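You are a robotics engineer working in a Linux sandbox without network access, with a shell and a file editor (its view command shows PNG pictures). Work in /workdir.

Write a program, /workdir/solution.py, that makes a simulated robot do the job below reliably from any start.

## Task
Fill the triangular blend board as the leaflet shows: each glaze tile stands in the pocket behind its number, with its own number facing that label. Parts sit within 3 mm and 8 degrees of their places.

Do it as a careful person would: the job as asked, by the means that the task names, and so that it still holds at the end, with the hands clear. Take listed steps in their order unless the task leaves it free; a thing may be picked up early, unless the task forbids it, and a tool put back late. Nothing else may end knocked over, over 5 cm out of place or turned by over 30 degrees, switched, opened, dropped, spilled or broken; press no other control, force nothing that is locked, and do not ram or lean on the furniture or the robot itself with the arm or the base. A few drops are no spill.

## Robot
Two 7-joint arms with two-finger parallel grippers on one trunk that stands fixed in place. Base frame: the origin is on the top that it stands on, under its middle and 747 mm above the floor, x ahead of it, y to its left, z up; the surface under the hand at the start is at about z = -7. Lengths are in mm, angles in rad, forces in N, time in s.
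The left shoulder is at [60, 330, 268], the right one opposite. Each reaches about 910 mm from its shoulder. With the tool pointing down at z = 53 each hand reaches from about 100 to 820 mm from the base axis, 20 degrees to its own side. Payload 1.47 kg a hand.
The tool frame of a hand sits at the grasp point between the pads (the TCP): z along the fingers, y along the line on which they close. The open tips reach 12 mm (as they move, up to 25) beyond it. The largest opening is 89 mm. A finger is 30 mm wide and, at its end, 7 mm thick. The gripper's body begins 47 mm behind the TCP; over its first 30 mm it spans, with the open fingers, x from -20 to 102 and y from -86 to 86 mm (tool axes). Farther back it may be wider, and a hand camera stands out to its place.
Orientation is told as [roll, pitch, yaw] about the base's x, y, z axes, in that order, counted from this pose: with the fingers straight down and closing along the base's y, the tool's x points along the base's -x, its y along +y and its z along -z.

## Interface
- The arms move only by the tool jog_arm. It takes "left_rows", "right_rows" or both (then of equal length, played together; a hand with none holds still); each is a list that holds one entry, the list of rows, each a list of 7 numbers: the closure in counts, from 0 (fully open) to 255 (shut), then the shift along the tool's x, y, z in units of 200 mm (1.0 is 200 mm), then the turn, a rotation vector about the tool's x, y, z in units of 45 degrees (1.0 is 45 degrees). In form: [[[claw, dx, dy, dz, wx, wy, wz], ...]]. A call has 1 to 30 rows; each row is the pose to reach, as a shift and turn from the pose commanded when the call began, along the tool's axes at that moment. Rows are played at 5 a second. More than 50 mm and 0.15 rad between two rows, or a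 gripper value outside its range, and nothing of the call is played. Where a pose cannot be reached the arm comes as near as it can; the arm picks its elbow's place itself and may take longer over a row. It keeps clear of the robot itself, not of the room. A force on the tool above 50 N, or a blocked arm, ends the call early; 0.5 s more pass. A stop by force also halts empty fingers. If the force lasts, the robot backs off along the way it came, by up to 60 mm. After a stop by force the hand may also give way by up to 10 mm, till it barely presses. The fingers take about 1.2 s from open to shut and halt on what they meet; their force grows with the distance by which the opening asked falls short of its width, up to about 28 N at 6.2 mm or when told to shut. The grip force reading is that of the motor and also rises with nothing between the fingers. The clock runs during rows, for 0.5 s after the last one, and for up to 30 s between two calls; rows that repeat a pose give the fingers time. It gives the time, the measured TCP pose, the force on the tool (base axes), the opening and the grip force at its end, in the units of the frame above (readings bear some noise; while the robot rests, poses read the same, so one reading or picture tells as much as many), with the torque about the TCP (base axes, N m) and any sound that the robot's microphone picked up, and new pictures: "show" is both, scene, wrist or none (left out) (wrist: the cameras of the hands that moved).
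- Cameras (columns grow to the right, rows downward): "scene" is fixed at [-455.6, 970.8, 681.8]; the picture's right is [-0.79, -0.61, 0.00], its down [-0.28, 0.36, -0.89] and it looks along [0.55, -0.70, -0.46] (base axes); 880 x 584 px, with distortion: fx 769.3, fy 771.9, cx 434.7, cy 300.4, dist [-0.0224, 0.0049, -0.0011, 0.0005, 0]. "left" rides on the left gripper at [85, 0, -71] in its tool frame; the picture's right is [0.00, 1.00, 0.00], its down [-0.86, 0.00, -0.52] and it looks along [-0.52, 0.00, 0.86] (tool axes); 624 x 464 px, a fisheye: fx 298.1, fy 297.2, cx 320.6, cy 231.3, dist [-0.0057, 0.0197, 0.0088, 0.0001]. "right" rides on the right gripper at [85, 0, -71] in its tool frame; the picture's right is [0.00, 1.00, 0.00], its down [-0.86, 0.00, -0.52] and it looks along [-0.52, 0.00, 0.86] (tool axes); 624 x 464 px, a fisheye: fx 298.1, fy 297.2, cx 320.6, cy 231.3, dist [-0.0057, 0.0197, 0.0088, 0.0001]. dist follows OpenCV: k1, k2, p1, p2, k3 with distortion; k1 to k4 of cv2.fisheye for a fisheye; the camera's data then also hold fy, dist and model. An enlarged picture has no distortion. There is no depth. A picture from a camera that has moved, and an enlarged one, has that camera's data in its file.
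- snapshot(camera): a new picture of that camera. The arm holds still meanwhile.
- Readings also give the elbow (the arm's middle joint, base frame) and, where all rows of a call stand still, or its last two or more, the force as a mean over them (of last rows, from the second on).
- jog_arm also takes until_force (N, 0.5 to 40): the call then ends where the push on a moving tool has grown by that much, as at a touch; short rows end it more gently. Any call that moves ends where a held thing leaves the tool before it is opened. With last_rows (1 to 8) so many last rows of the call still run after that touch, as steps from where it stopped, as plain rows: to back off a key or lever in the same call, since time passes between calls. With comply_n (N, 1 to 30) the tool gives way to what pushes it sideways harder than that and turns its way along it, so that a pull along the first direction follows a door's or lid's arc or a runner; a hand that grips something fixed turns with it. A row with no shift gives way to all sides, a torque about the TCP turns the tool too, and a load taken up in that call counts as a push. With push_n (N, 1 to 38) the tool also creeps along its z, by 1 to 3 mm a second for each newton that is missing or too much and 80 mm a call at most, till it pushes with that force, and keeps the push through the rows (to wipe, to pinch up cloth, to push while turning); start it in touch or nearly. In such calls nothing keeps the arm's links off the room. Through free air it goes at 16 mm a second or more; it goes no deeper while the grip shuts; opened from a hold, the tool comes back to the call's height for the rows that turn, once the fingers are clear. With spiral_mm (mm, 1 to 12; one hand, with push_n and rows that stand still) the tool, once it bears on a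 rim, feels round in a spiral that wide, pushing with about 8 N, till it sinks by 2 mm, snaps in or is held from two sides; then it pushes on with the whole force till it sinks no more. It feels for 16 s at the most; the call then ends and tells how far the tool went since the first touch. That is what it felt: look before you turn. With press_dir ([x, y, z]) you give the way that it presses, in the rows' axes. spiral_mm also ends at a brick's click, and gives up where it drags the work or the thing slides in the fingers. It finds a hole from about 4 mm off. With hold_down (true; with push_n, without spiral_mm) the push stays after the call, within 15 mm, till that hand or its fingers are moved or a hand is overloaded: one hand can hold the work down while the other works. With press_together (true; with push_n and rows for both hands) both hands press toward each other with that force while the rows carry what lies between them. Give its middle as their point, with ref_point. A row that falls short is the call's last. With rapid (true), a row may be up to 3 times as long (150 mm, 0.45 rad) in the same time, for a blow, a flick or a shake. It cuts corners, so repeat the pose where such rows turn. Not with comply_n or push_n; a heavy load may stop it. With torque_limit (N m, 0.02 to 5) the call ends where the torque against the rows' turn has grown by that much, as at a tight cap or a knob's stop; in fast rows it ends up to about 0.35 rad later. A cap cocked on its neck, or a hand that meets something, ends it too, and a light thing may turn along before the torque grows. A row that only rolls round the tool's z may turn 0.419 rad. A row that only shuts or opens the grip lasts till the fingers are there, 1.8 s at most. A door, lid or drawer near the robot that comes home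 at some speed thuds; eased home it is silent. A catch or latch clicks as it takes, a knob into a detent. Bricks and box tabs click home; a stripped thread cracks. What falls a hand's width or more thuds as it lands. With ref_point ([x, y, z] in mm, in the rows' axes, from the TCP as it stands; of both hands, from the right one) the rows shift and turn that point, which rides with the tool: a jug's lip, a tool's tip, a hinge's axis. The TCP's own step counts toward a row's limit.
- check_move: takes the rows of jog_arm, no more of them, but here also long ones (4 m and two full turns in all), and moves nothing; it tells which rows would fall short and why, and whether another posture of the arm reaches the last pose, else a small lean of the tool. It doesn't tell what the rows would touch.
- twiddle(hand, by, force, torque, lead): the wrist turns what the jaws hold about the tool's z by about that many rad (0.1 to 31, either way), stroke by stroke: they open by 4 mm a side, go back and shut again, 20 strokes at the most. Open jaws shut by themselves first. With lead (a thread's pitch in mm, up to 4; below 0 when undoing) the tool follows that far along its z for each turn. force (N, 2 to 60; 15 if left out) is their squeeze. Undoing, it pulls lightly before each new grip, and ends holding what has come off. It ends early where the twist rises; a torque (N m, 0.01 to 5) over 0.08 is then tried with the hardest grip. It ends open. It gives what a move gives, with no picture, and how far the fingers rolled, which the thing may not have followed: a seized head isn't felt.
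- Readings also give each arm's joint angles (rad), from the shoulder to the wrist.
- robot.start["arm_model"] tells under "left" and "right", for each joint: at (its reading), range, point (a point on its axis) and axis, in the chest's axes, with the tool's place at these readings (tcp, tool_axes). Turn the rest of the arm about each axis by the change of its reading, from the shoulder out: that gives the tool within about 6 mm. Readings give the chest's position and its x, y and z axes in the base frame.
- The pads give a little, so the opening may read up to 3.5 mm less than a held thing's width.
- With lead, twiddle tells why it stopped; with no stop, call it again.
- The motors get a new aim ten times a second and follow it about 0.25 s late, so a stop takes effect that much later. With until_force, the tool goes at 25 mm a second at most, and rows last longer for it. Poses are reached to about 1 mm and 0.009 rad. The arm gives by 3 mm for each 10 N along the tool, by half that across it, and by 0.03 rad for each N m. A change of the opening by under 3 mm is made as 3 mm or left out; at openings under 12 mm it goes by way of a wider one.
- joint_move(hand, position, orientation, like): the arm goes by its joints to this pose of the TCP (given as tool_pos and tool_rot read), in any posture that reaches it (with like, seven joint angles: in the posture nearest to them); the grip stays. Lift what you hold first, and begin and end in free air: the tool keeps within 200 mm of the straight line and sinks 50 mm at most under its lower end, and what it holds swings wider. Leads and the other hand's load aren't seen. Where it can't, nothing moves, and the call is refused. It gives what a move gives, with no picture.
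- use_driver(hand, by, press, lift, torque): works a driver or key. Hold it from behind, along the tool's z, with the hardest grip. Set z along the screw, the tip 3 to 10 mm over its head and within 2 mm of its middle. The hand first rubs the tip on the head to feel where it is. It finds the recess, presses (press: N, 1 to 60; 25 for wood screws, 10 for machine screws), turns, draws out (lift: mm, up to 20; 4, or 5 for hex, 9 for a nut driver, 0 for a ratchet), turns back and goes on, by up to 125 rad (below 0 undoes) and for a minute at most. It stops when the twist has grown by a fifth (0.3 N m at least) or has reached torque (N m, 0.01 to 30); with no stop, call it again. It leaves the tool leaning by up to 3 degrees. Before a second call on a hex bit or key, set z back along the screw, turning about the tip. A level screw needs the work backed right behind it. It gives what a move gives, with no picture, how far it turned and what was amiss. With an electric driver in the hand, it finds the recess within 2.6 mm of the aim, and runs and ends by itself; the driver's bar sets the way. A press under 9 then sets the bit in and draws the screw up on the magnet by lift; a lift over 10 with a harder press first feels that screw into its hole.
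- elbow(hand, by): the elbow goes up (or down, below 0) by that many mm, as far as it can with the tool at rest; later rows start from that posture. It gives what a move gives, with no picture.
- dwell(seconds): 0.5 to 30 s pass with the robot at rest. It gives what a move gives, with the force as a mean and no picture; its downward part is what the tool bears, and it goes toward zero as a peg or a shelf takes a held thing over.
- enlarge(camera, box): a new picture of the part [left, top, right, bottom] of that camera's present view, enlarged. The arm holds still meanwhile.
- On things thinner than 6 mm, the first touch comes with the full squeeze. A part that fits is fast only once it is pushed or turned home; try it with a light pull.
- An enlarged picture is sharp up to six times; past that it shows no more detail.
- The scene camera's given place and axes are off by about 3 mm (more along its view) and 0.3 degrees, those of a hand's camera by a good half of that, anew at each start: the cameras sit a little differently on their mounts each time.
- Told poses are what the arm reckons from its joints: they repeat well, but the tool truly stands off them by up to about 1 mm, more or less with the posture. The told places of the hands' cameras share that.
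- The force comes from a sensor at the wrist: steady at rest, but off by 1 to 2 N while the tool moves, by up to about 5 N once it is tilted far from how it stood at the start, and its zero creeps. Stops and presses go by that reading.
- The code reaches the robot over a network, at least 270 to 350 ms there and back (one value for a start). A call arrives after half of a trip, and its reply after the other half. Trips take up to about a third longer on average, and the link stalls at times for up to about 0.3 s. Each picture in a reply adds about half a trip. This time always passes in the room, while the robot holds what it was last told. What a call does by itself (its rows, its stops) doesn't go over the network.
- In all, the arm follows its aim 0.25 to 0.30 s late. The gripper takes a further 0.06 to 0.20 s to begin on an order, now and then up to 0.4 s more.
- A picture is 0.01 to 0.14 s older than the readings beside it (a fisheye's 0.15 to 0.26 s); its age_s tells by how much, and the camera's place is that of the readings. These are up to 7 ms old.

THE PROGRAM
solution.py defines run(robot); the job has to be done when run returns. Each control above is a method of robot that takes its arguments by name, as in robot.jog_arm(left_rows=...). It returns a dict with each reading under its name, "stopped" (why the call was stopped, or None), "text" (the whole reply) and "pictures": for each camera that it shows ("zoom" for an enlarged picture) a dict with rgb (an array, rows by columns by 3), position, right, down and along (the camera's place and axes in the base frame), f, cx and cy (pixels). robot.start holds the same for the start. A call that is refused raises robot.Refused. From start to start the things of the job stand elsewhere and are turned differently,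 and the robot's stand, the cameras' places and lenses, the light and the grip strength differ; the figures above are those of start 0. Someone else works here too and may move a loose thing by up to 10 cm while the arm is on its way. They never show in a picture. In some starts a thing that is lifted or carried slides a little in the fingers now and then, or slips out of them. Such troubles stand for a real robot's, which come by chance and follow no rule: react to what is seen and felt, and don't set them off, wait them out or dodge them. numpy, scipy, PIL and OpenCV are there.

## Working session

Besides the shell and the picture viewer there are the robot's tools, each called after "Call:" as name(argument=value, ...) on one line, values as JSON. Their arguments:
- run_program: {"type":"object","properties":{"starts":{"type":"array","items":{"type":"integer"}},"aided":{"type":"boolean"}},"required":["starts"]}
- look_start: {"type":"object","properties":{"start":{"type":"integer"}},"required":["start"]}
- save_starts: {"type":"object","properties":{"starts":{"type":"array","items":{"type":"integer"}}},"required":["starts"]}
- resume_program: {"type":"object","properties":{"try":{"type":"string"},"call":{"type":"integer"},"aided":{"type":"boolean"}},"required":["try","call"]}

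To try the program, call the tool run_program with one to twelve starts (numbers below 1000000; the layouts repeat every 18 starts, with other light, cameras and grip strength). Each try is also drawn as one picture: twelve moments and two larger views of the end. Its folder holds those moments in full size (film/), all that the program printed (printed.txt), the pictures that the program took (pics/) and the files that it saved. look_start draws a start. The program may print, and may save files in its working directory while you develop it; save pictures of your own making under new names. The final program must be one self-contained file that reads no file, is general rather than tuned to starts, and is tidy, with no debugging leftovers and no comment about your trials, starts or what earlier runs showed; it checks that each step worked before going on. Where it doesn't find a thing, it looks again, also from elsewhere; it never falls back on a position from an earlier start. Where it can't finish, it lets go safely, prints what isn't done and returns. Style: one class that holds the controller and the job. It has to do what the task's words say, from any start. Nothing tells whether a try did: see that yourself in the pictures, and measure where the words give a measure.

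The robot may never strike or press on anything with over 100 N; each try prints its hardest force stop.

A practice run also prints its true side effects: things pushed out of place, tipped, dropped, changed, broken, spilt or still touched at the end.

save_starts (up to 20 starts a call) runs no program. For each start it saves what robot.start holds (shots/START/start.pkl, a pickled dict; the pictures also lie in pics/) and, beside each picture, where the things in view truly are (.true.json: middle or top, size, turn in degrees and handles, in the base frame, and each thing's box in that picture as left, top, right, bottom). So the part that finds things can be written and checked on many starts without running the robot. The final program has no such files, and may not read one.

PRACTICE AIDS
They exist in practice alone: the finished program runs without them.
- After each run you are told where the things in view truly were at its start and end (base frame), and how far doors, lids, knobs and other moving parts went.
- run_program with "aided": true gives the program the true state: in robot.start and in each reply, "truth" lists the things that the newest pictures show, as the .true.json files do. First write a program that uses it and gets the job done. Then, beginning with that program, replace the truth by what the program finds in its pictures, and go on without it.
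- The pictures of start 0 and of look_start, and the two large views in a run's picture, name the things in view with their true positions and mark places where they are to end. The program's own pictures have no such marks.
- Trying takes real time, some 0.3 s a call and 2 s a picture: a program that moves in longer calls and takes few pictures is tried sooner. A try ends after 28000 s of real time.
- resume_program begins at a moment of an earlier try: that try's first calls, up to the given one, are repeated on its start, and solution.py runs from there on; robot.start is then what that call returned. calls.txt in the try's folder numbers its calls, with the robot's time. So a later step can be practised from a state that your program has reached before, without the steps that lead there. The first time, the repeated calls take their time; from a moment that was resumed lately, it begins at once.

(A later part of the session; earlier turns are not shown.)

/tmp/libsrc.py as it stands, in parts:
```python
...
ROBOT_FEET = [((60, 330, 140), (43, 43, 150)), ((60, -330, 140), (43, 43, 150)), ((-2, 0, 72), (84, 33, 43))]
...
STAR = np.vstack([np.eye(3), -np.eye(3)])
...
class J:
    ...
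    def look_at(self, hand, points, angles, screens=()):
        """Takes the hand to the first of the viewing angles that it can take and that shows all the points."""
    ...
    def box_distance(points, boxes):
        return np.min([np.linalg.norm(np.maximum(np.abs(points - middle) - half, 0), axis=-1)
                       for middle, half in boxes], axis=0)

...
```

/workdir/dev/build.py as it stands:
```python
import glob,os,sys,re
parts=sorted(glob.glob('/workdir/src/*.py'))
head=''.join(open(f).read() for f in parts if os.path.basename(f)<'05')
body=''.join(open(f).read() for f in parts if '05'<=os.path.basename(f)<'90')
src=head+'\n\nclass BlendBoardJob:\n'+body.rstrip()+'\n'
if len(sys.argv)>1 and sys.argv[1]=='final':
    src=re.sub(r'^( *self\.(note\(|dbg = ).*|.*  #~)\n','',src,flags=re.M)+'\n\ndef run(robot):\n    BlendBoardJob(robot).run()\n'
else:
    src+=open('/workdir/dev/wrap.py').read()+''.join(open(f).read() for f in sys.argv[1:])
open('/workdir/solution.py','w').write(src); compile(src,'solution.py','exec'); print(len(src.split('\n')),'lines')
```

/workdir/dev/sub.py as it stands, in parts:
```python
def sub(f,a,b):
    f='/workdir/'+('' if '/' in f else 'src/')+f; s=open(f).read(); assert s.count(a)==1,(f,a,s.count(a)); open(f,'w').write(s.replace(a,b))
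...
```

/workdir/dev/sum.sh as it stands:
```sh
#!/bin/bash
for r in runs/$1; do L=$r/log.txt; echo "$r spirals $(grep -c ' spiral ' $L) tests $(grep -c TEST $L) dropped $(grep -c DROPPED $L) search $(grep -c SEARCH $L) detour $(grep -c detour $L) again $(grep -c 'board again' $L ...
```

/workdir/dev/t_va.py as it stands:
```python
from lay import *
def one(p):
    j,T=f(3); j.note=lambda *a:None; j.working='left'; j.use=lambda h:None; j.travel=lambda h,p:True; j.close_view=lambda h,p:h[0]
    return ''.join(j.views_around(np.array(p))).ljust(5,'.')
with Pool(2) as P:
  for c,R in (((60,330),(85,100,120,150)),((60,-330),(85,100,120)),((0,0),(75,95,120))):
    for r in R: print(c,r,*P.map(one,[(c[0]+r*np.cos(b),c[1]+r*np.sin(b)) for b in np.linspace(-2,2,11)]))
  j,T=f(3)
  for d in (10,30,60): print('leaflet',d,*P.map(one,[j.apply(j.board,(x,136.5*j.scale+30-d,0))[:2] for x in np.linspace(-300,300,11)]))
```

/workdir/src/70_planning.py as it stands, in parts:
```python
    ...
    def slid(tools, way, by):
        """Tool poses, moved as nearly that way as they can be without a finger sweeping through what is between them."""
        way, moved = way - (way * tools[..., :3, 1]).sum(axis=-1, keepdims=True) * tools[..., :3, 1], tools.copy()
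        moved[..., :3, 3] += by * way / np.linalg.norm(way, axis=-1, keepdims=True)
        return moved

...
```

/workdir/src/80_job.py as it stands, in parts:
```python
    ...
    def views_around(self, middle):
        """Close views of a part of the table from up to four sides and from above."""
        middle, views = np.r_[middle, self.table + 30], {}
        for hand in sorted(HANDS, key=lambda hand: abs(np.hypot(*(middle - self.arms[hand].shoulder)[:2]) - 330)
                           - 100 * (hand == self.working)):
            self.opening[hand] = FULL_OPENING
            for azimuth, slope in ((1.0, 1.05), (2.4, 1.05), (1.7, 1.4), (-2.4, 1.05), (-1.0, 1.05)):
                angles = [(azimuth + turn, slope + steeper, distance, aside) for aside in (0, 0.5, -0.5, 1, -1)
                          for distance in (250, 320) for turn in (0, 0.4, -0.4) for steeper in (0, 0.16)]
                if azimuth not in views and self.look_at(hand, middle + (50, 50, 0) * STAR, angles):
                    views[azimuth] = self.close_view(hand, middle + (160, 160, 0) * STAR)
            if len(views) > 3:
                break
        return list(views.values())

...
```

```bash
cd /workdir/dev && python3 - <<'E'
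from sub import *
sub('80_job.py','''        middle, views = np.r_[middle, self.table + 30], {}
''','''        middle, views = np.r_[middle, self.table + 30], {}
        points = middle + (50, 50, 0) * STAR
        points = points[self.box_distance(points, ROBOT_FEET) >= min(25, self.box_distance(middle, ROBOT_FEET))]
''')
sub('80_job.py','self.look_at(hand, middle + (50, 50, 0) * STAR, angles)','self.look_at(hand, points, angles)')
E
time python3 t_va.py
```

```text
(60, 330) 85 llll. lllll lllll llll. lllll lllll llll. llll. lllll llll. llll.
(60, 330) 100 llll. lllll lllll llll. lllll lllll lllll llll. lllll lllll llll.
(60, 330) 120 llll. lllll lllll llll. lllll lllll lllll llll. lllll lllll llll.
(60, 330) 150 lllll lllll lllll llll. lllll lllll lllll llll. lllll lllll llll.
(60, -330) 85 rrrr. rrrrr rrrrr rrrr. rrrr. lllrr lllrr llll. lllll lllr. lllr.
(60, -330) 100 rrrr. rrrrr rrrrr rrrr. rrrrr rrrrr llll. llll. lllll lllrr llll.
(60, -330) 120 rrrr. rrrrr rrrrr rrrr. rrrrr rrrrr llll. llll. lllll llll. llll.
(0, 0) 75 lllll lllll lllll llll. ..... ..... ..... llll. lllll lllll lllll
(0, 0) 95 lllll lllll lllll lllll llll. lllll llll. lllll lllll lllll lllll
(0, 0) 120 lllll lllll lllll lllll lllll lllll lllll lllll lllll lllll lllll
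leaflet 10 lllll lllll lllll lllll lllll lllll lllll lllll rrrrr rrrrr rrrrr
leaflet 30 lllll lllll lllll lllll lllll lllll lllll lllll rrrrr rrrrr rrrrr
leaflet 60 lllll lllll lllll lllll lllll lllll lllll lllll rrrrr rrrrr rrrrr
real	0m7.137s
user	0m10.613s
sys	0m2.037s
```

```bash
cd /workdir && python3 dev/build.py final && awk 'length>120 {print FILENAME":"FNR": "length}' solution.py; python3 -m pyflakes solution.py 2>&1 | head; grep -n -E 'note\(|dbg|#~|open\(|pickle' solution.py; python3 - <<'E'
import ast,re
s=open('/workdir/solution.py').read(); t=ast.parse(s)
for n in ast.walk(t):
    if isinstance(n,ast.FunctionDef):
        if len(re.findall(r'\b'+n.name+r'\b',s))<2: print('unused fn',n.name)
        st={x.id for x in ast.walk(n) if isinstance(x,ast.Name) and isinstance(x.ctx,ast.Store)}|{a.arg for a in n.args.args}
        ld={x.id for x in ast.walk(n) if isinstance(x,ast.Name) and isinstance(x.ctx,ast.Load)}
        if st-ld-{'_'}: print(n.name,st-ld-{'_'})
for n in t.body:
    if isinstance(n,ast.Assign):
        for x in ast.walk(n.targets[0]):
            if isinstance(x,ast.Name) and len(re.findall(r'\b'+x.id+r'\b',s))<2: print('unused const',x.id)
E
```

```text
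1582 lines
solution.py:1071: 121
python3.13: No module named pyflakes
unused fn __init__
```

```bash
cd /workdir/dev && python3 - <<'E'
from sub import *
sub('70_planning.py','moved as nearly that way as they can be without a finger sweeping through what is between them.','moved as nearly that way as they can be without the fingers sweeping sideways.')
E
cd .. && python3 dev/build.py final && awk 'length>120' solution.py; cp solution.py dev/final_v2.py; rm -rf /tmp/src_v2; cp -r src /tmp/src_v2
```

```text
1582 lines
```

Call:
run_program(starts=[109,110,111,112,113,114,115,116,117])

```text
start 109: the program ran to its end; ended at 801 s after 466 calls; force stops 0; side effects: none; picture: runs/028_start109/film.png
truly, at the start (base frame, mm): number one tile middle [432.0, 444.0, 27.0], turned -93.0 degrees; number two tile middle [112.0, -58.0, 27.0], turned -136.0 degrees; number three tile middle [513.0, 394.0, 27.0], turned -72.0 degrees; number four tile middle [129.0, 59.0, 28.0], turned -83.0 degrees; number five tile middle [444.0, 564.0, 28.0], turned 51.0 degrees; number six tile middle [336.0, -14.0, 28.0], turned -89.0 degrees; number seven tile middle [174.0, 462.0, 27.0], turned -140.0 degrees; number eight tile middle [528.0, 481.0, 27.0], turned -104.0 degrees; number nine tile middle [375.0, 502.0, 27.0], turned -92.0 degrees; number ten tile middle [356.0, -87.0, 27.0], turned -100.0 degrees; number eleven tile middle [408.0, -32.0, 28.0], turned -69.0 degrees; number twelve tile middle [221.0, 600.0, 27.0], turned -59.0 degrees; number thirteen tile middle [517.0, 550.0, 27.0], turned -117.0 degrees; number fourteen tile middle [280.0, -76.0, 28.0], turned -48.0 degrees; number fifteen tile middle [268.0, 9.0, 28.0], turned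 -89.0 degrees; leaflet middle [637.0, 102.0, 121.0], turned -94.0 degrees
truly, at the end (base frame, mm): number one tile middle [499.0, 209.0, 50.0], turned -96.0 degrees; number two tile middle [449.0, 245.0, 50.0], turned -97.0 degrees; number three tile middle [443.0, 185.0, 50.0], turned -96.0 degrees; number four tile middle [401.0, 280.0, 50.0], turned -96.0 degrees; number five tile middle [395.0, 221.0, 50.0], turned -96.0 degrees; number six tile middle [388.0, 161.0, 50.0], turned -96.0 degrees; number seven tile middle [352.0, 316.0, 50.0], turned -96.0 degrees; number eight tile middle [345.0, 256.0, 50.0], turned -96.0 degrees; number nine tile middle [340.0, 196.0, 50.0], turned -96.0 degrees; number ten tile middle [332.0, 138.0, 50.0], turned -96.0 degrees; number eleven tile middle [302.0, 351.0, 51.0], turned -97.0 degrees; number twelve tile middle [296.0, 291.0, 50.0], turned -96.0 degrees; number thirteen tile middle [290.0, 232.0, 50.0], turned -96.0 degrees; number fourteen tile middle [284.0, 172.0, 50.0], turned -96.0 degrees; number fifteen tile middle [277.0, 114.0, 51.0], turned -96.0 degrees; blend board middle [391.0, 221.0, 12.0], turned -96.0 degrees
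All tiles are in their pockets.

start 110: the program ran to its end; ended at 1274 s after 670 calls; force stops 0; side effects: none; picture: runs/028_start110/film.png
truly, at the start (base frame, mm): number one tile middle [367.0, 283.0, 18.0], turned -86.0 degrees; number two tile middle [158.0, -209.0, 18.0], turned -56.0 degrees; number three tile middle [416.0, 249.0, 18.0], turned -97.0 degrees; number four tile middle [224.0, -200.0, 19.0], turned -50.0 degrees; number five tile middle [245.0, 352.0, 19.0], turned -84.0 degrees; number six tile middle [414.0, -133.0, 19.0], turned -99.0 degrees; number seven tile middle [313.0, 319.0, 18.0], turned -103.0 degrees; number eight tile middle [476.0, 303.0, 18.0], turned -126.0 degrees; number nine tile middle [385.0, 360.0, 18.0], turned -129.0 degrees; number ten tile middle [452.0, -260.0, 18.0], turned -163.0 degrees; number eleven tile middle [517.0, -198.0, 19.0], turned -59.0 degrees; number twelve tile middle [217.0, 417.0, 18.0], turned -84.0 degrees; number thirteen tile middle [364.0, 444.0, 18.0], turned 58.0 degrees; number fourteen tile middle [293.0, -234.0, 19.0], turned -158.0 degrees; number fifteen tile middle [364.0, -193.0, 19.0], turned -88.0 degrees; leaflet middle [673.0, 102.0, 125.0], turned -95.0 degrees
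truly, at the end (base frame, mm): number one tile middle [480.0, 54.0, 39.0], turned -92.0 degrees; number two tile middle [434.0, 84.0, 39.0], turned -92.0 degrees; number three tile middle [431.0, 28.0, 39.0], turned -92.0 degrees; number four tile middle [386.0, 113.0, 40.0], turned -92.0 degrees; number five tile middle [384.0, 58.0, 40.0], turned -92.0 degrees; number six tile middle [382.0, 3.0, 40.0], turned -92.0 degrees; number seven tile middle [339.0, 144.0, 39.0], turned -93.0 degrees; number eight tile middle [336.0, 89.0, 39.0], turned -92.0 degrees; number nine tile middle [334.0, 33.0, 39.0], turned -92.0 degrees; number ten tile middle [332.0, -22.0, 39.0], turned -92.0 degrees; number eleven tile middle [291.0, 173.0, 40.0], turned -93.0 degrees; number twelve tile middle [288.0, 118.0, 39.0], turned -93.0 degrees; number thirteen tile middle [287.0, 62.0, 39.0], turned -92.0 degrees; number fourteen tile middle [284.0, 8.0, 40.0], turned -92.0 degrees; number fifteen tile middle [281.0, -49.0, 40.0], turned -92.0 degrees; blend board middle [380.0, 59.0, 4.0], turned -92.0 degrees
A tile has slipped out of the fingers.
A tile has slipped out of the fingers.
A tile has slipped out of the fingers.
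All tiles are in their pockets.

start 111: the program ran to its end; ended at 1015 s after 545 calls; force stops 0; side effects: none; picture: runs/028_start111/film.png
truly, at the start (base frame, mm): number one tile middle [385.0, 306.0, 22.0], turned -77.0 degrees; number two tile middle [350.0, -300.0, 21.0], turned -103.0 degrees; number three tile middle [320.0, 279.0, 22.0], turned -94.0 degrees; number four tile middle [161.0, -178.0, 22.0], turned -71.0 degrees; number five tile middle [165.0, 410.0, 22.0], turned 139.0 degrees; number six tile middle [410.0, -133.0, 22.0], turned -82.0 degrees; number seven tile middle [135.0, 239.0, 22.0], turned -69.0 degrees; number eight tile middle [445.0, 329.0, 21.0], turned -101.0 degrees; number nine tile middle [300.0, 360.0, 21.0], turned -91.0 degrees; number ten tile middle [477.0, -179.0, 21.0], turned -98.0 degrees; number eleven tile middle [430.0, -200.0, 22.0], turned -107.0 degrees; number twelve tile middle [101.0, 419.0, 22.0], turned -152.0 degrees; number thirteen tile middle [456.0, 442.0, 22.0], turned -102.0 degrees; number fourteen tile middle [212.0, -289.0, 22.0], turned -42.0 degrees; number fifteen tile middle [338.0, -152.0, 22.0], turned -112.0 degrees; leaflet middle [640.0, -12.0, 122.0], turned -87.0 degrees
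truly, at the end (base frame, mm): number one tile middle [477.0, 68.0, 45.0], turned -89.0 degrees; number two tile middle [422.0, 98.0, 45.0], turned -89.0 degrees; number three tile middle [424.0, 37.0, 45.0], turned -88.0 degrees; number four tile middle [368.0, 127.0, 45.0], turned -89.0 degrees; number five tile middle [369.0, 66.0, 45.0], turned -89.0 degrees; number six tile middle [371.0, 5.0, 45.0], turned -89.0 degrees; number seven tile middle [314.0, 156.0, 45.0], turned -89.0 degrees; number eight tile middle [316.0, 96.0, 45.0], turned -89.0 degrees; number nine tile middle [317.0, 35.0, 44.0], turned -88.0 degrees; number ten tile middle [318.0, -27.0, 44.0], turned -89.0 degrees; number eleven tile middle [260.0, 186.0, 45.0], turned -88.0 degrees; number twelve tile middle [261.0, 124.0, 45.0], turned -89.0 degrees; number thirteen tile middle [263.0, 64.0, 45.0], turned -89.0 degrees; number fourteen tile middle [264.0, 2.0, 45.0], turned -88.0 degrees; number fifteen tile middle [265.0, -58.0, 45.0], turned -89.0 degrees; blend board middle [366.0, 66.0, 6.0], turned -89.0 degrees
All tiles are in their pockets.

start 112: the program ran to its end; ended at 777 s after 470 calls; force stops 0; side effects: none; picture: runs/028_start112/film.png
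truly, at the start (base frame, mm): number one tile middle [338.0, 466.0, 26.0], turned -85.0 degrees; number two tile middle [135.0, -177.0, 26.0], turned -66.0 degrees; number three tile middle [378.0, 409.0, 26.0], turned -95.0 degrees; number four tile middle [174.0, 86.0, 26.0], turned -99.0 degrees; number five tile middle [319.0, 547.0, 26.0], turned -86.0 degrees; number six tile middle [503.0, 2.0, 26.0], turned -96.0 degrees; number seven tile middle [218.0, 319.0, 26.0], turned -134.0 degrees; number eight tile middle [497.0, 453.0, 26.0], turned -119.0 degrees; number nine tile middle [427.0, 475.0, 26.0], turned 29.0 degrees; number ten tile middle [206.0, -82.0, 26.0], turned -124.0 degrees; number eleven tile middle [398.0, -82.0, 27.0], turned -93.0 degrees; number twelve tile middle [327.0, 614.0, 26.0], turned 27.0 degrees; number thirteen tile middle [280.0, 443.0, 26.0], turned 18.0 degrees; number fourteen tile middle [330.0, -3.0, 26.0], turned -96.0 degrees; number fifteen tile middle [387.0, -24.0, 27.0], turned -87.0 degrees; leaflet middle [667.0, 117.0, 126.0], turned -102.0 degrees
truly, at the end (base frame, mm): number one tile middle [489.0, 195.0, 47.0], turned -95.0 degrees; number two tile middle [442.0, 227.0, 47.0], turned -94.0 degrees; number three tile middle [438.0, 171.0, 47.0], turned -94.0 degrees; number four tile middle [395.0, 259.0, 47.0], turned -94.0 degrees; number five tile middle [391.0, 203.0, 48.0], turned -94.0 degrees; number six tile middle [387.0, 147.0, 48.0], turned -95.0 degrees; number seven tile middle [348.0, 290.0, 47.0], turned -94.0 degrees; number eight tile middle [344.0, 234.0, 47.0], turned -94.0 degrees; number nine tile middle [340.0, 178.0, 47.0], turned -95.0 degrees; number ten tile middle [336.0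, 122.0, 47.0], turned -94.0 degrees; number eleven tile middle [301.0, 321.0, 48.0], turned -95.0 degrees; number twelve tile middle [297.0, 265.0, 47.0], turned -94.0 degrees; number thirteen tile middle [294.0, 210.0, 47.0], turned -95.0 degrees; number fourteen tile middle [289.0, 154.0, 47.0], turned -94.0 degrees; number fifteen tile middle [285.0, 99.0, 48.0], turned -94.0 degrees; blend board middle [387.0, 203.0, 12.0], turned -94.0 degrees
All tiles are in their pockets.

start 113: the program ran to its end; ended at 1009 s after 550 calls; force stops 0; side effects: none; picture: runs/028_start113/film.png
truly, at the start (base frame, mm): number one tile middle [276.0, 281.0, 29.0], turned 19.0 degrees; number two tile middle [186.0, -259.0, 29.0], turned 75.0 degrees; number three tile middle [354.0, 265.0, 29.0], turned -68.0 degrees; number four tile middle [108.0, -135.0, 29.0], turned -52.0 degrees; number five tile middle [319.0, 416.0, 30.0], turned -86.0 degrees; number six tile middle [397.0, -156.0, 30.0], turned -80.0 degrees; number seven tile middle [184.0, 283.0, 29.0], turned -90.0 degrees; number eight tile middle [433.0, 362.0, 29.0], turned 12.0 degrees; number nine tile middle [368.0, 332.0, 29.0], turned -92.0 degrees; number ten tile middle [317.0, -236.0, 29.0], turned -47.0 degrees; number eleven tile middle [522.0, -175.0, 30.0], turned -86.0 degrees; number twelve tile middle [150.0, 403.0, 29.0], turned -123.0 degrees; number thirteen tile middle [213.0, 429.0, 29.0], turned -116.0 degrees; number fourteen tile middle [252.0, -175.0, 29.0], turned 39.0 degrees; number fifteen tile middle [342.0, -150.0, 30.0], turned -105.0 degrees; leaflet middle [619.0, 139.0, 125.0], turned -91.0 degrees
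truly, at the end (base frame, mm): number one tile middle [450.0, 70.0, 51.0], turned -88.0 degrees; number two tile middle [398.0, 95.0, 51.0], turned -87.0 degrees; number three tile middle [401.0, 38.0, 51.0], turned -87.0 degrees; number four tile middle [344.0, 122.0, 52.0], turned -86.0 degrees; number five tile middle [348.0, 64.0, 52.0], turned -86.0 degrees; number six tile middle [351.0, 6.0, 52.0], turned -87.0 degrees; number seven tile middle [292.0, 148.0, 51.0], turned -87.0 degrees; number eight tile middle [296.0, 91.0, 51.0], turned -87.0 degrees; number nine tile middle [298.0, 33.0, 51.0], turned -87.0 degrees; number ten tile middle [302.0, -26.0, 51.0], turned -87.0 degrees; number eleven tile middle [239.0, 175.0, 52.0], turned -87.0 degrees; number twelve tile middle [242.0, 116.0, 51.0], turned -87.0 degrees; number thirteen tile middle [246.0, 59.0, 51.0], turned -87.0 degrees; number fourteen tile middle [249.0, 1.0, 52.0], turned -87.0 degrees; number fifteen tile middle [253.0, -57.0, 52.0], turned -87.0 degrees; blend board middle [345.0, 64.0, 14.0], turned -87.0 degrees
All tiles are in their pockets.

start 114: the program ran to its end; ended at 1180 s after 602 calls; force stops 0; side effects: none; picture: runs/028_start114/film.png
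truly, at the start (base frame, mm): number one tile middle [331.0, 6.0, 21.0], turned -131.0 degrees; number two tile middle [245.0, -547.0, 21.0], turned -50.0 degrees; number three tile middle [389.0, -37.0, 21.0], turned -87.0 degrees; number four tile middle [171.0, -440.0, 21.0], turned -80.0 degrees; number five tile middle [151.0, -39.0, 21.0], turned -80.0 degrees; number six tile middle [491.0, -317.0, 21.0], turned -87.0 degrees; number seven tile middle [333.0, 61.0, 21.0], turned 105.0 degrees; number eight tile middle [456.0, 41.0, 21.0], turned -10.0 degrees; number nine tile middle [200.0, 79.0, 20.0], turned 47.0 degrees; number ten tile middle [446.0, -502.0, 20.0], turned -85.0 degrees; number eleven tile middle [385.0, -496.0, 21.0], turned -98.0 degrees; number twelve tile middle [271.0, 89.0, 21.0], turned -120.0 degrees; number thirteen tile middle [231.0, 148.0, 21.0], turned -85.0 degrees; number fourteen tile middle [136.0, -532.0, 21.0], turned -125.0 degrees; number fifteen tile middle [228.0, -432.0, 21.0], turned -95.0 degrees; blend board middle [353.0, -223.0, 6.0], turned -89.0 degrees
truly, at the end (base frame, mm): number one tile middle [453.0, -221.0, 42.0], turned -89.0 degrees; number two tile middle [404.0, -195.0, 42.0], turned -89.0 degrees; number three tile middle [405.0, -250.0, 42.0], turned -89.0 degrees; number four tile middle [354.0, -167.0, 42.0], turned -88.0 degrees; number five tile middle [355.0, -223.0, 42.0], turned -88.0 degrees; number six tile middle [356.0, -279.0, 42.0], turned -89.0 degrees; number seven tile middle [305.0, -141.0, 42.0], turned -89.0 degrees; number eight tile middle [305.0, -197.0, 42.0], turned -89.0 degrees; number nine tile middle [307.0, -253.0, 41.0], turned -89.0 degrees; number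 ten tile middle [307.0, -308.0, 41.0], turned -89.0 degrees; number eleven tile middle [255.0, -114.0, 42.0], turned -89.0 degrees; number twelve tile middle [256.0, -170.0, 42.0], turned -89.0 degrees; number thirteen tile middle [257.0, -225.0, 42.0], turned -89.0 degrees; number fourteen tile middle [258.0, -281.0, 42.0], turned -88.0 degrees; number fifteen tile middle [259.0, -337.0, 42.0], turned -89.0 degrees; blend board middle [352.0, -224.0, 6.0], turned -89.0 degrees
A tile has slipped out of the fingers.
All tiles are in their pockets.

start 115: the program ran to its end; ended at 960 s after 505 calls; force stops 0; side effects: none; picture: runs/028_start115/film.png
truly, at the start (base frame, mm): number one tile middle [389.0, 332.0, 28.0], turned -111.0 degrees; number two tile middle [266.0, -277.0, 28.0], turned 178.0 degrees; number three tile middle [510.0, 268.0, 28.0], turned -83.0 degrees; number five tile middle [203.0, 375.0, 28.0], turned -90.0 degrees; number six tile middle [385.0, -108.0, 28.0], turned -93.0 degrees; number seven tile middle [270.0, 360.0, 28.0], turned -62.0 degrees; number eight tile middle [481.0, 355.0, 28.0], turned -94.0 degrees; number nine tile middle [343.0, 387.0, 27.0], turned -30.0 degrees; number ten tile middle [314.0, -218.0, 27.0], turned -100.0 degrees; number eleven tile middle [404.0, -195.0, 28.0], turned -71.0 degrees; number twelve tile middle [174.0, 498.0, 28.0], turned -97.0 degrees; number thirteen tile middle [269.0, 468.0, 28.0], turned -108.0 degrees; number fifteen tile middle [309.0, -150.0, 28.0], turned -117.0 degrees; leaflet middle [637.0, -11.0, 137.0], turned -100.0 degrees; blend board middle [362.0, 88.0, 12.0], turned -96.0 degrees
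truly, at the end (base frame, mm): number one tile middle [472.0, 76.0, 51.0], turned -96.0 degrees; number two tile middle [422.0, 111.0, 51.0], turned -96.0 degrees; number three tile middle [415.0, 51.0, 51.0], turned -98.0 degrees; number four tile middle [373.0, 147.0, 51.0], turned -96.0 degrees; number five tile middle [366.0, 88.0, 51.0], turned -97.0 degrees; number six tile middle [359.0, 28.0, 51.0], turned -95.0 degrees; number seven tile middle [323.0, 183.0, 51.0], turned -96.0 degrees; number eight tile middle [317.0, 123.0, 51.0], turned -96.0 degrees; number nine tile middle [309.0, 64.0, 50.0], turned -96.0 degrees; number ten tile middle [302.0, 3.0, 50.0], turned -96.0 degrees; number eleven tile middle [274.0, 221.0, 51.0], turned -96.0 degrees; number twelve tile middle [267.0, 160.0, 51.0], turned -96.0 degrees; number thirteen tile middle [259.0, 99.0, 51.0], turned -97.0 degrees; number fourteen tile middle [253.0, 40.0, 51.0], turned -97.0 degrees; number fifteen tile middle [246.0, -21.0, 51.0], turned -96.0 degrees; blend board middle [362.0, 88.0, 12.0], turned -96.0 degrees
All tiles are in their pockets.

start 116: the program ran to its end; ended at 906 s after 506 calls; force stops 0; side effects: none; picture: runs/028_start116/film.png
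truly, at the start (base frame, mm): number one tile middle [380.0, 469.0, 29.0], turned 135.0 degrees; number two tile middle [289.0, -184.0, 29.0], turned -91.0 degrees; number three tile middle [475.0, 432.0, 29.0], turned -76.0 degrees; number four tile middle [165.0, 66.0, 29.0], turned -96.0 degrees; number five tile middle [195.0, 400.0, 29.0], turned 24.0 degrees; number six tile middle [409.0, 16.0, 29.0], turned -88.0 degrees; number seven tile middle [251.0, 485.0, 29.0], turned -85.0 degrees; number eight tile middle [529.0, 424.0, 29.0], turned -62.0 degrees; number nine tile middle [445.0, 495.0, 28.0], turned 79.0 degrees; number ten tile middle [260.0, -80.0, 28.0], turned -151.0 degrees; number eleven tile middle [388.0, -54.0, 29.0], turned 3.0 degrees; number twelve tile middle [181.0, 586.0, 29.0], turned -78.0 degrees; number thirteen tile middle [421.0, 564.0, 29.0], turned -129.0 degrees; number fourteen tile middle [181.0, -107.0, 29.0], turned -121.0 degrees; number fifteen tile middle [273.0, -5.0, 29.0], turned -122.0 degrees; blend board middle [385.0, 210.0, 14.0], turned -94.0 degrees
truly, at the end (base frame, mm): number one tile middle [491.0, 202.0, 51.0], turned -94.0 degrees; number two tile middle [441.0, 236.0, 51.0], turned -94.0 degrees; number three tile middle [437.0, 176.0, 51.0], turned -94.0 degrees; number four tile middle [391.0, 269.0, 52.0], turned -94.0 degrees; number five tile middle [387.0, 209.0, 52.0], turned -94.0 degrees; number six tile middle [382.0, 150.0, 52.0], turned -94.0 degrees; number seven tile middle [341.0, 302.0, 51.0], turned -94.0 degrees; number eight tile middle [337.0, 243.0, 51.0], turned -94.0 degrees; number nine tile middle [332.0, 184.0, 51.0], turned -95.0 degrees; number ten tile middle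 [328.0, 125.0, 51.0], turned -95.0 degrees; number eleven tile middle [292.0, 336.0, 52.0], turned -94.0 degrees; number twelve tile middle [287.0, 276.0, 51.0], turned -94.0 degrees; number thirteen tile middle [282.0, 218.0, 51.0], turned -94.0 degrees; number fourteen tile middle [278.0, 158.0, 52.0], turned -94.0 degrees; number fifteen tile middle [273.0, 99.0, 52.0], turned -94.0 degrees; blend board middle [383.0, 210.0, 13.0], turned -94.0 degrees
A tile has slipped out of the fingers.
All tiles are in their pockets.

start 117: the program ran to its end; ended at 1169 s after 614 calls; force stops 0; side effects: none; picture: runs/028_start117/film.png
truly, at the start (base frame, mm): number one tile middle [343.0, 280.0, 26.0], turned -99.0 degrees; number two tile middle [432.0, -308.0, 26.0], turned 176.0 degrees; number three tile middle [448.0, 261.0, 26.0], turned -84.0 degrees; number four tile middle [279.0, -175.0, 26.0], turned -104.0 degrees; number five tile middle [164.0, 366.0, 27.0], turned -72.0 degrees; number six tile middle [486.0, -109.0, 27.0], turned -84.0 degrees; number seven tile middle [119.0, 222.0, 26.0], turned -108.0 degrees; number eight tile middle [480.0, 325.0, 26.0], turned -52.0 degrees; number nine tile middle [241.0, 374.0, 26.0], turned -113.0 degrees; number ten tile middle [497.0, -232.0, 26.0], turned -122.0 degrees; number eleven tile middle [463.0, -162.0, 27.0], turned 168.0 degrees; number twelve tile middle [228.0, 423.0, 26.0], turned -83.0 degrees; number thirteen tile middle [245.0, 310.0, 26.0], turned -54.0 degrees; number fourteen tile middle [410.0, -198.0, 26.0], turned -99.0 degrees; number fifteen tile middle [378.0, -141.0, 27.0], turned -44.0 degrees; blend board middle [382.0, 68.0, 12.0], turned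 -84.0 degrees
truly, at the end (base frame, mm): number one tile middle [476.0, 79.0, 47.0], turned -87.0 degrees; number two tile middle [426.0, 103.0, 47.0], turned -86.0 degrees; number three tile middle [430.0, 48.0, 47.0], turned -86.0 degrees; number four tile middle [376.0, 126.0, 47.0], turned -85.0 degrees; number five tile middle [380.0, 72.0, 47.0], turned -86.0 degrees; number six tile middle [384.0, 17.0, 47.0], turned -86.0 degrees; number seven tile middle [325.0, 150.0, 47.0], turned -85.0 degrees; number eight tile middle [329.0, 95.0, 47.0], turned -85.0 degrees; number nine tile middle [334.0, 40.0, 47.0], turned -85.0 degrees; number ten tile middle [338.0, -14.0, 47.0], turned -85.0 degrees; number eleven tile middle [275.0, 173.0, 48.0], turned -86.0 degrees; number twelve tile middle [279.0, 119.0, 47.0], turned -85.0 degrees; number thirteen tile middle [284.0, 65.0, 47.0], turned -85.0 degrees; number fourteen tile middle [287.0, 9.0, 47.0], turned -86.0 degrees; number fifteen tile middle [292.0, -45.0, 48.0], turned -85.0 degrees; blend board middle [376.0, 72.0, 12.0], turned -85.0 degrees
A tile has slipped out of the fingers.
All tiles are in their pockets.
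```

```bash
cd /workdir && ls runs/028_start117 runs/028_start117/film; cat > dev/meas.py <<'E'
import sys,numpy as np
P=np.array([(58*(i-r/2),102-51*r+3.5) for r in range(5) for i in range(r+1)])
for l in sys.stdin:
    if not l.strip(): continue
    n,rest=l.split(':'); A=np.array([[float(x) for x in t.split()] for t in rest.split(';')]); T,B=A[:15],A[15]
    z=T[:,0]+1j*T[:,1]-(B[0]+1j*B[1]); p=P[:,0]+1j*P[:,1]; c=(z*p.conj()).sum()/(abs(p)**2).sum()
    yaw=np.clip(np.degrees(np.angle(c)),B[3]-.5,B[3]+.5); k=abs(c); e=abs(z-k*np.exp(1j*np.radians(yaw))*p)
    print(n,'scale %.3f worst xy %.1f mm, worst z %.1f mm, worst turn %.0f deg'%(k,e.max(),abs(T[:,2]-B[2]-37*k).max(),abs(T[:,3]-B[3]).max()))
E
python3 dev/meas.py <<'E'
109: 499 209 50 -96;449 245 50 -97;443 185 50 -96;401 280 50 -96;395 221 50 -96;388 161 50 -96;352 316 50 -96;345 256 50 -96;340 196 50 -96;332 138 50 -96;302 351 51 -97;296 291 50 -96;290 232 50 -96;284 172 50 -96;277 114 51 -96;391 221 12 -96
110: 480 54 39 -92;434 84 39 -92;431 28 39 -92;386 113 40 -92;384 58 40 -92;382 3 40 -92;339 144 39 -93;336 89 39 -92;334 33 39 -92;332 -22 39 -92;291 173 40 -93;288 118 39 -93;287 62 39 -92;284 8 40 -92;281 -49 40 -92;380 59 4 -92
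111: 477 68 45 -89;422 98 45 -89;424 37 45 -88;368 127 45 -89;369 66 45 -89;371 5 45 -89;314 156 45 -89;316 96 45 -89;317 35 44 -88;318 -27 44 -89;260 186 45 -88;261 124 45 -89;263 64 45 -89;264 2 45 -88;265 -58 45 -89;366 66 6 -89
112: 489 195 47 -95;442 227 47 -94;438 171 47 -94;395 259 47 -94;391 203 48 -94;387 147 48 -95;348 290 47 -94;344 234 47 -94;340 178 47 -95;336 122 47 -94;301 321 48 -95;297 265 47 -94;294 210 47 -95;289 154 47 -94;285 99 48 -94;387 203 12 -94
113: 450 70 51 -88;398 95 51 -87;401 38 51 -87;344 122 52 -86;348 64 52 -86;351 6 52 -87;292 148 51 -87;296 91 51 -87;298 33 51 -87;302 -26 51 -87;239 175 52 -87;242 116 51 -87;246 59 51 -87;249 1 52 -87;253 -57 52 -87;345 64 14 -87
114: 453 -221 42 -89;404 -195 42 -89;405 -250 42 -89;354 -167 42 -88;355 -223 42 -88;356 -279 42 -89;305 -141 42 -89;305 -197 42 -89;307 -253 41 -89;307 -308 41 -89;255 -114 42 -89;256 -170 42 -89;257 -225 42 -89;258 -281 42 -88;259 -337 42 -89;352 -224 6 -89
115: 472 76 51 -96;422 111 51 -96;415 51 51 -98;373 147 51 -96;366 88 51 -97;359 28 51 -95;323 183 51 -96;317 123 51 -96;309 64 50 -96;302 3 50 -96;274 221 51 -96;267 160 51 -96;259 99 51 -97;253 40 51 -97;246 -21 51 -96;362 88 12 -96
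116: 491 202 51 -94;441 236 51 -94;437 176 51 -94;391 269 52 -94;387 209 52 -94;382 150 52 -94;341 302 51 -94;337 243 51 -94;332 184 51 -95;328 125 51 -95;292 336 52 -94;287 276 51 -94;282 218 51 -94;278 158 52 -94;273 99 52 -94;383 210 13 -94
117: 476 79 47 -87;426 103 47 -86;430 48 47 -86;376 126 47 -85;380 72 47 -86;384 17 47 -86;325 150 47 -85;329 95 47 -85;334 40 47 -85;338 -14 47 -85;275 173 48 -86;279 119 47 -85;284 65 47 -85;287 9 47 -86;292 -45 48 -85;376 72 12 -85
E
python3 dev/build.py
```

```text
runs/028_start117:
calls.txt
film
film.png
pics
printed.txt
solution.py

runs/028_start117/film:
00_0s.png
01_40s.png
02_82s.png
03_126s.png
04_192s.png
05_293s.png
06_366s.png
07_516s.png
08_706s.png
09_881s.png
10_1032s.png
11_1169s.png
109 scale 1.031 worst xy 1.1 mm, worst z 0.9 mm, worst turn 1 deg
110 scale 0.954 worst xy 1.5 mm, worst z 0.7 mm, worst turn 1 deg
111 scale 1.051 worst xy 0.9 mm, worst z 0.9 mm, worst turn 1 deg
112 scale 0.960 worst xy 1.4 mm, worst z 0.5 mm, worst turn 1 deg
113 scale 1.004 worst xy 1.3 mm, worst z 0.9 mm, worst turn 1 deg
114 scale 0.963 worst xy 1.3 mm, worst z 0.6 mm, worst turn 1 deg
115 scale 1.045 worst xy 1.1 mm, worst z 0.6 mm, worst turn 2 deg
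116 scale 1.024 worst xy 0.8 mm, worst z 1.1 mm, worst turn 1 deg
117 scale 0.945 worst xy 1.4 mm, worst z 1.0 mm, worst turn 2 deg
1690 lines
```

Call:
run_program(starts=[117], aided=true)

```text
start 117: the program ran to its end; ended at 1161 s after 621 calls; force stops 0; side effects: none; picture: runs/029_start117/film.png
truly, at the start (base frame, mm): number one tile middle [343.0, 280.0, 26.0], turned -99.0 degrees; number two tile middle [432.0, -308.0, 26.0], turned 176.0 degrees; number three tile middle [448.0, 261.0, 26.0], turned -84.0 degrees; number four tile middle [279.0, -175.0, 26.0], turned -104.0 degrees; number five tile middle [164.0, 366.0, 27.0], turned -72.0 degrees; number six tile middle [486.0, -109.0, 27.0], turned -84.0 degrees; number seven tile middle [119.0, 222.0, 26.0], turned -108.0 degrees; number eight tile middle [480.0, 325.0, 26.0], turned -52.0 degrees; number nine tile middle [241.0, 374.0, 26.0], turned -113.0 degrees; number ten tile middle [497.0, -232.0, 26.0], turned -122.0 degrees; number eleven tile middle [463.0, -162.0, 27.0], turned 168.0 degrees; number twelve tile middle [228.0, 423.0, 26.0], turned -83.0 degrees; number thirteen tile middle [245.0, 310.0, 26.0], turned -54.0 degrees; number fourteen tile middle [410.0, -198.0, 26.0], turned -99.0 degrees; number fifteen tile middle [378.0, -141.0, 27.0], turned -44.0 degrees; blend board middle [382.0, 68.0, 12.0], turned -84.0 degrees
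truly, at the end (base frame, mm): number one tile middle [480.0, 78.0, 47.0], turned -84.0 degrees; number two tile middle [429.0, 101.0, 47.0], turned -84.0 degrees; number three tile middle [435.0, 46.0, 47.0], turned -84.0 degrees; number four tile middle [378.0, 123.0, 47.0], turned -84.0 degrees; number five tile middle [384.0, 68.0, 47.0], turned -84.0 degrees; number six tile middle [389.0, 14.0, 47.0], turned -84.0 degrees; number seven tile middle [327.0, 145.0, 47.0], turned -84.0 degrees; number eight tile middle [333.0, 91.0, 47.0], turned -84.0 degrees; number nine tile middle [338.0, 36.0, 47.0], turned -84.0 degrees; number ten tile middle [344.0, -18.0, 47.0], turned -84.0 degrees; number eleven tile middle [277.0, 168.0, 48.0], turned -85.0 degrees; number twelve tile middle [282.0, 113.0, 47.0], turned -84.0 degrees; number thirteen tile middle [288.0, 59.0, 47.0], turned -84.0 degrees; number fourteen tile middle [293.0, 4.0, 47.0], turned -84.0 degrees; number fifteen tile middle [299.0, -50.0, 48.0], turned -84.0 degrees; blend board middle [380.0, 68.0, 12.0], turned -84.0 degrees
A tile has slipped out of the fingers.
All tiles are in their pockets.
```

```bash
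cd /workdir && dev/sum.sh '029_*' 6; grep -E ' down | spiral |verify|MOVED blend' runs/029_start117/log.txt | cut -c1-150; echo; awk '{t=$2; if (NR>1 && t-p>6.5 && $4=="jog_arm") print $1,$2,t-p; p=t}' runs/028_start117/calls.txt | tr '\n' ';'
```

```text
runs/029_start117 spirals 3 tests 0 dropped 1 search 1 detour 0 again 0 cal 8 14 15 0.81 minread 0.81 minaim 0.85 minver 0.86 cpu 41.02 seated 15 BAD {}
[95 t188] STOP jog_arm stopped in row 3 (left hand): the held thing left the tool; the commanded pose is now the measured one [342
[337 t640] read 0.98 8 [0.98 0.86] not it
[340 t644] read 1.0 13 [0.97 0.83] not it
[466 t888] read 1.0 12 [0.99 0.84] not it
[554 t1049] REFUSED joint_move it found no way there; nothing moved
[161 t324] down [0.2  0.4  0.57]
[164 t326] verify 0.88 [-0.01 -0.33  0.  ] TRUE [0.5, 0.5, -0.1, 0, 0]
[194 t382] down [-0.32  0.99  5.58]
[195 t385] spiral [ 0.52  0.48 -0.02] 0.0 [-0.2, -0.1, 0.3]
[198 t388] verify 0.9 [ 0.12 -0.12  0.  ] TRUE [-0.2, 0.5, -0.1, 0, 0]
[227 t441] down [-0.06  0.07  5.16]
[228 t449] spiral [-0.41 -0.51 -0.23] 0.02 [-1.0, -0.9, 0.1]
[231 t452] verify 0.9 [ 0.06 -0.65  0.  ] TRUE [0.0, -0.3, -0.1, 0, 0]
[252 t482] down [-0.57  0.19  1.2 ]
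[255 t485] verify 0.92 [ 0.08 -0.12  0.  ] TRUE [-0.0, -0.6, -0.1, 0, 0]
[292 t554] down [ 0.33 -0.03  1.07]
[295 t557] verify 0.86 [0.15 0.05 0.  ] TRUE [0.3, -0.3, -0.1, 0, 0]
[324 t615] down [-0.54 -0.31  1.1 ]
[327 t618] verify 0.92 [ 0.23 -0.22  0.  ] TRUE [-0.4, -1.0, -0.1, 0, 0]
[370 t711] down [-0.33  0.43  0.61]
[373 t714] verify 0.9 [-0.04  0.09  0.  ] TRUE [0.3, -0.6, -0.1, -1, 0]
[396 t756] down [0.03 0.61 0.06]
[399 t759] verify 0.92 [ 0.28 -0.15  0.  ] TRUE [0.7, 0.6, -0.1, 0, 0]
[422 t804] down [ 0.21  0.03 -1.09]
[425 t807] verify 1.0 [0.31 0.3  0.  ] TRUE [-0.2, -1.1, -0.1, 0, 0]
[454 t867] down [-0.42  0.28  0.64]
[457 t870] verify 0.88 [ 0.19  0.12 -0.  ] TRUE [0.2, -0.9, -0.1, 0, 0]
[496 t944] down [-0.12 -0.08  1.09]
[499 t947] verify 0.9 [-0.27 -0.01  0.  ] TRUE [-0.4, 0.4, 0.9, -1, 0]
[524 t991] down [-0.28  0.73  6.51]
[525 t1009] spiral [ 0.09 -1.22  1.01] 0.03 [1.1, 3.3, 1.7]
[528 t1012] verify 0.98 [-0.51 -1.26  0.  ] TRUE [-0.0, 0.6, -0.1, 0, 0]
[545 t1036] down [0.06 0.24 0.48]
[548 t1039] verify 0.9 [ 0.33 -0.23  0.  ] TRUE [-0.7, 0.9, -0.1, 0, 0]
[578 t1099] down [-0.29  0.22  0.07]
[581 t1102] verify 0.92 [0.13 0.23 0.  ] TRUE [-0.4, 0.2, -0.1, 0, 0]
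[600 t1128] down [-0.56  0.11  0.94]
[603 t1131] verify 0.89 [ 0.26 -0.23  0.  ] TRUE [-1.1, 0.5, 0.9, 0, 0]

103 216.7 17.9;245 464.3 6.8;266 516.0 17.9;288 567.2 6.8;301 592.3 6.7;380 752.4 17.7;422 835.9 6.9;423 842.7 6.8;
```

```bash
cd /workdir && python3 - <<'E'
import glob,re,numpy as np
R=[];N=0
for f in sorted(glob.glob('runs/0[12]*/log.txt')):
    if int(f[5:8])<17: continue
    T={int(l.split()[0]):float(l.split()[1]) for l in open(f.replace('log.txt','calls.txt')) if l.split()[0].isdigit()}
    d=None
    for l in open(f):
        m=re.match(r'\[(\d+) t\d+\] down \[(.*?)\]',l)
        if m: d=[float(x) for x in m.group(2).split()];N+=1
        m=re.match(r'\[(\d+) t\d+\] spiral \[(.*?)\] (\S+) (.*)',l)
        if m:
            c=int(m.group(1)); R.append((round(T[c]-T[c-1],1),d,[float(x) for x in m.group(2).split()],m.group(4),f[5:-8],c))
print(N,len(R)); D=np.array([r[0] for r in R]); print(np.histogram(D,[0,2,4,6,8,12,16,30]))
for r in sorted(R):
    if r[0]>9: print(*r)
E
```

```text
643 175
(array([17, 55, 11, 15, 14,  4, 59]), array([ 0,  2,  4,  6,  8, 12, 16, 30]))
9.5 [-0.26, 0.13, 6.57] [1.02, -0.6, 2.28] [0.9, 0.8, 0.7] 024_start101 418
9.7 [-0.59, 0.5, 5.01] [-0.17, -0.91, 0.03] [-0.3, 0.2, 0.6] 021_start68 132
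9.7 [-0.53, -0.14, 5.49] [-0.71, -0.31, 0.4] [-0.6, 0.4, 1.4] 024_start3 379
11.2 [0.29, 0.42, 6.56] [-1.14, -0.44, 1.29] [0.3, -0.6, 0.7] 021_start66 180
11.5 [-0.39, 0.69, 4.85] [-1.08, -0.87, -0.35] [-0.3, 0.0, 0.6] 020_start19 102
11.7 [0.24, 0.3, 5.34] [-1.18, -2.34, -0.16] [0.4, -0.6, 0.6] 021_start68 100
11.9 [-0.27, 0.04, 5.31] [-2.22, -0.75, 0.24] [-0.2, 0.7, 1.3] 025_start5 288
12.8 [0.2, -0.21, 5.36] [-1.38, -1.07, -0.04] [1.0, 0.6, 0.4] 027_start3 104
14.1 [0.2, -0.43, 6.08] [-0.79, -1.16, 1.12] [0.0, -0.1, 0.5] 019_start0 822
14.6 [-0.0, 0.57, 4.94] [-2.92, 0.15, 0.9] [0.2, -0.8, 1.0] 027_start9 301
15.8 [0.3, -0.12, 5.99] [1.58, -1.14, 0.81] [0.5, -0.2, 0.2] 024_start13 181
16.3 [-0.47, 0.05, 5.22] [-0.66, 0.21, 0.32] [-0.2, -0.9, 0.9] 019_start9 662
17.7 [0.19, 0.45, 5.81] [1.3, 0.05, 0.29] [2.8, -2.6, 5.6] 025_start1 615
17.8 [-0.43, 0.09, 6.4] [-0.66, -0.99, 1.14] [1.1, 0.2, 7.8] 021_start71 472
17.8 [-0.24, 0.27, 4.56] [-0.65, -0.62, -0.62] [1.6, -1.7, 4.8] 025_start3 463
17.8 [-0.1, -0.34, 5.28] [0.11, -0.27, 0.19] [1.1, -10.2, 6.8] 025_start11 964
17.8 [-0.07, 0.19, 6.92] [-0.27, -2.02, 1.43] [-4.1, 9.0, 10.0] 025_start3 188
17.8 [-0.01, 0.05, 6.69] [0.38, -0.43, 1.81] [-0.3, -1.6, 7.0] 017_start3 640
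17.8 [0.07, 0.2, 6.24] [0.99, -0.2, 0.84] [3.6, 8.8, 5.0] 017_start3 338
17.8 [0.2, 0.31, 6.71] [-0.96, -0.06, 1.11] [-2.7, -3.8, 5.3] 025_start3 104
17.8 [0.27, 0.79, 6.08] [-1.28, 0.37, 0.99] [-8.6, 0.6, 9.1] 020_start40 541
17.9 [-0.64, -0.11, 5.62] [1.22, -0.97, 0.32] [-3.5, 2.3, 5.6] 019_start13 149
17.9 [-0.45, 0.68, 4.34] [-1.05, -0.32, -0.33] [5.6, -4.0, 5.5] 024_start9 605
17.9 [-0.4, 0.37, 5.5] [-2.96, -0.02, 0.51] [2.1, 0.6, 3.7] 025_start5 106
17.9 [-0.37, 0.06, 7.38] [1.41, -2.06, 1.79] [2.5, -2.8, 7.2] 019_start9 691
17.9 [-0.32, -0.17, 5.52] [-2.04, 0.44, 0.34] [-8.3, 1.5, 9.8] 020_start25 370
17.9 [-0.3, 0.24, 5.08] [-0.57, 0.24, 0.28] [2.9, 5.0, 3.0] 020_start39 323
17.9 [-0.28, 0.73, 6.51] [0.09, -1.22, 1.01] [1.1, 3.3, 1.7] 029_start117 525
17.9 [-0.27, 0.56, 6.56] [4.48, 0.32, 1.07] [-2.0, -0.8, 5.1] 024_start9 136
17.9 [-0.27, 1.03, 5.52] [0.53, 0.42, 1.24] [-2.2, 0.5, -1.5] 020_start19 363
17.9 [-0.2, 0.65, 5.95] [-1.32, -0.27, 0.47] [3.3, -3.1, 5.1] 027_start9 583
17.9 [-0.17, -0.2, 5.49] [-0.84, 0.23, 0.1] [-1.4, 2.8, 2.5] 020_start39 355
17.9 [-0.15, 0.18, 5.17] [-1.8, 0.65, -0.03] [-9.1, 0.1, 8.4] 027_start11 661
17.9 [-0.05, 0.35, 5.45] [-2.78, -1.49, 0.14] [-5.5, -1.6, 5.9] 024_start5 106
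17.9 [0.02, 0.35, 5.45] [-2.76, -0.55, 0.35] [3.4, -5.2, 3.8] 019_start5 156
17.9 [0.02, 0.63, 5.58] [-0.74, 0.37, 0.49] [-0.4, -3.3, 5.0] 025_start15 323
17.9 [0.1, -0.13, 5.9] [-4.0, -1.14, 0.92] [5.1, 9.3, 5.1] 019_start9 191
17.9 [0.11, -0.04, 6.1] [-1.18, -0.92, 0.93] [-1.0, -1.5, 3.9] 021_start83 218
17.9 [0.11, 0.01, 5.97] [-0.13, -0.29, 0.48] [0.0, 2.4, 4.4] 025_start7 151
17.9 [0.14, 0.17, 7.28] [-0.67, -0.98, 1.78] [-1.9, 2.9, 10.0] 021_start64 491
17.9 [0.15, 0.09, 5.68] [-1.22, 0.1, 0.28] [-2.7, 2.3, 7.1] 020_start19 554
17.9 [0.16, 0.66, 6.21] [-3.2, -0.52, 0.92] [-0.3, 5.0, 6.0] 027_start17 104
17.9 [0.19, 0.05, 5.91] [-0.7, -0.15, 0.41] [-3.0, 2.8, 8.6] 025_start10 520
17.9 [0.22, 0.74, 5.77] [-1.59, -0.53, 0.49] [-0.2, -0.3, 4.6] 025_start11 935
17.9 [0.23, 0.31, 5.92] [0.48, -1.63, 0.12] [2.7, 3.8, 3.6] 020_start51 163
17.9 [0.24, -0.11, 5.82] [-0.66, 0.71, 0.62] [-6.7, 5.2, 9.4] 025_start10 544
17.9 [0.25, -0.12, 6.6] [-0.95, -0.34, 1.12] [0.4, -4.3, 4.0] 019_start0 181
17.9 [0.35, 0.13, 6.67] [-0.69, -0.71, 1.5] [3.4, -3.7, 4.5] 024_start17 539
17.9 [0.4, 0.43, 5.69] [1.36, -0.75, 0.95] [6.5, 2.3, 4.7] 024_start101 244
17.9 [0.44, -0.16, 6.23] [-1.75, -0.34, 1.23] [2.8, 3.7, 5.9] 019_start5 203
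17.9 [0.54, 0.12, 6.19] [0.47, -0.92, 0.92] [1.5, -4.3, 4.4] 025_start1 104
17.9 [0.57, -0.02, 7.1] [-0.58, -0.36, 1.41] [3.3, -3.7, 5.2] 024_start15 393
17.9 [0.57, 0.15, 6.2] [-0.97, -0.35, 0.3] [0.6, -0.6, 3.2] 021_start64 356
18.0 [-0.32, -0.27, 4.57] [-0.87, -1.97, -0.21] [1.7, -5.7, 4.2] 020_start40 150
18.0 [-0.02, 0.0, 5.6] [-1.65, 0.5, -0.08] [-9.9, 3.9, 11.2] 024_start3 590
18.0 [-0.0, 0.11, 6.11] [-0.3, -0.68, 0.31] [-1.7, 0.9, 6.0] 020_start51 224
18.0 [0.03, 0.39, 4.89] [-2.08, -1.49, 0.26] [0.4, 0.6, 2.9] 021_start83 171
18.0 [0.04, -0.09, 6.39] [-0.72, -0.86, 0.78] [1.9, -4.2, 7.2] 017_start3 285
18.0 [0.09, 0.43, 7.61] [1.14, 0.4, 1.61] [2.0, 4.0, 6.1] 019_start0 646
18.0 [0.11, -0.1, 6.16] [-2.75, -1.57, 0.36] [-0.3, -5.1, 5.6] 021_start66 156
18.0 [0.15, 0.68, 5.54] [-1.49, -2.39, 0.04] [2.1, 4.0, 4.7] 027_start7 128
18.0 [0.32, -0.17, 6.6] [-0.53, 0.63, 1.31] [-1.4, -1.4, 5.2] 020_start39 264
18.0 [0.42, 0.69, 7.78] [-0.67, -0.25, 1.81] [1.4, 1.0, 5.0] 025_start11 814
18.1 [-0.39, 0.4, 6.34] [0.02, -0.79, -0.15] [-3.7, -12.5, 7.7] 021_start70 251
18.1 [-0.34, 0.57, 6.26] [-2.93, -1.09, 0.26] [-2.7, -6.6, 5.2] 027_start15 166
18.1 [-0.28, 0.54, 6.72] [-1.35, -0.62, 1.64] [6.9, -5.7, 1.4] 020_start20 263
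18.1 [0.62, -0.04, 5.96] [-0.24, -1.08, 0.36] [9.8, 7.6, 3.6] 019_start9 838
18.2 [0.23, 0.63, 6.68] [-0.36, -0.22, 1.43] [0.7, -3.5, 4.0] 025_start7 249
18.3 [0.75, -0.18, 6.24] [-0.55, -0.91, 0.75] [-0.8, -0.1, 4.5] 024_start101 103
18.5 [0.34, 0.14, 5.51] [-1.32, -0.75, -0.48] [1.5, -1.4, 4.0] 021_start83 395
```

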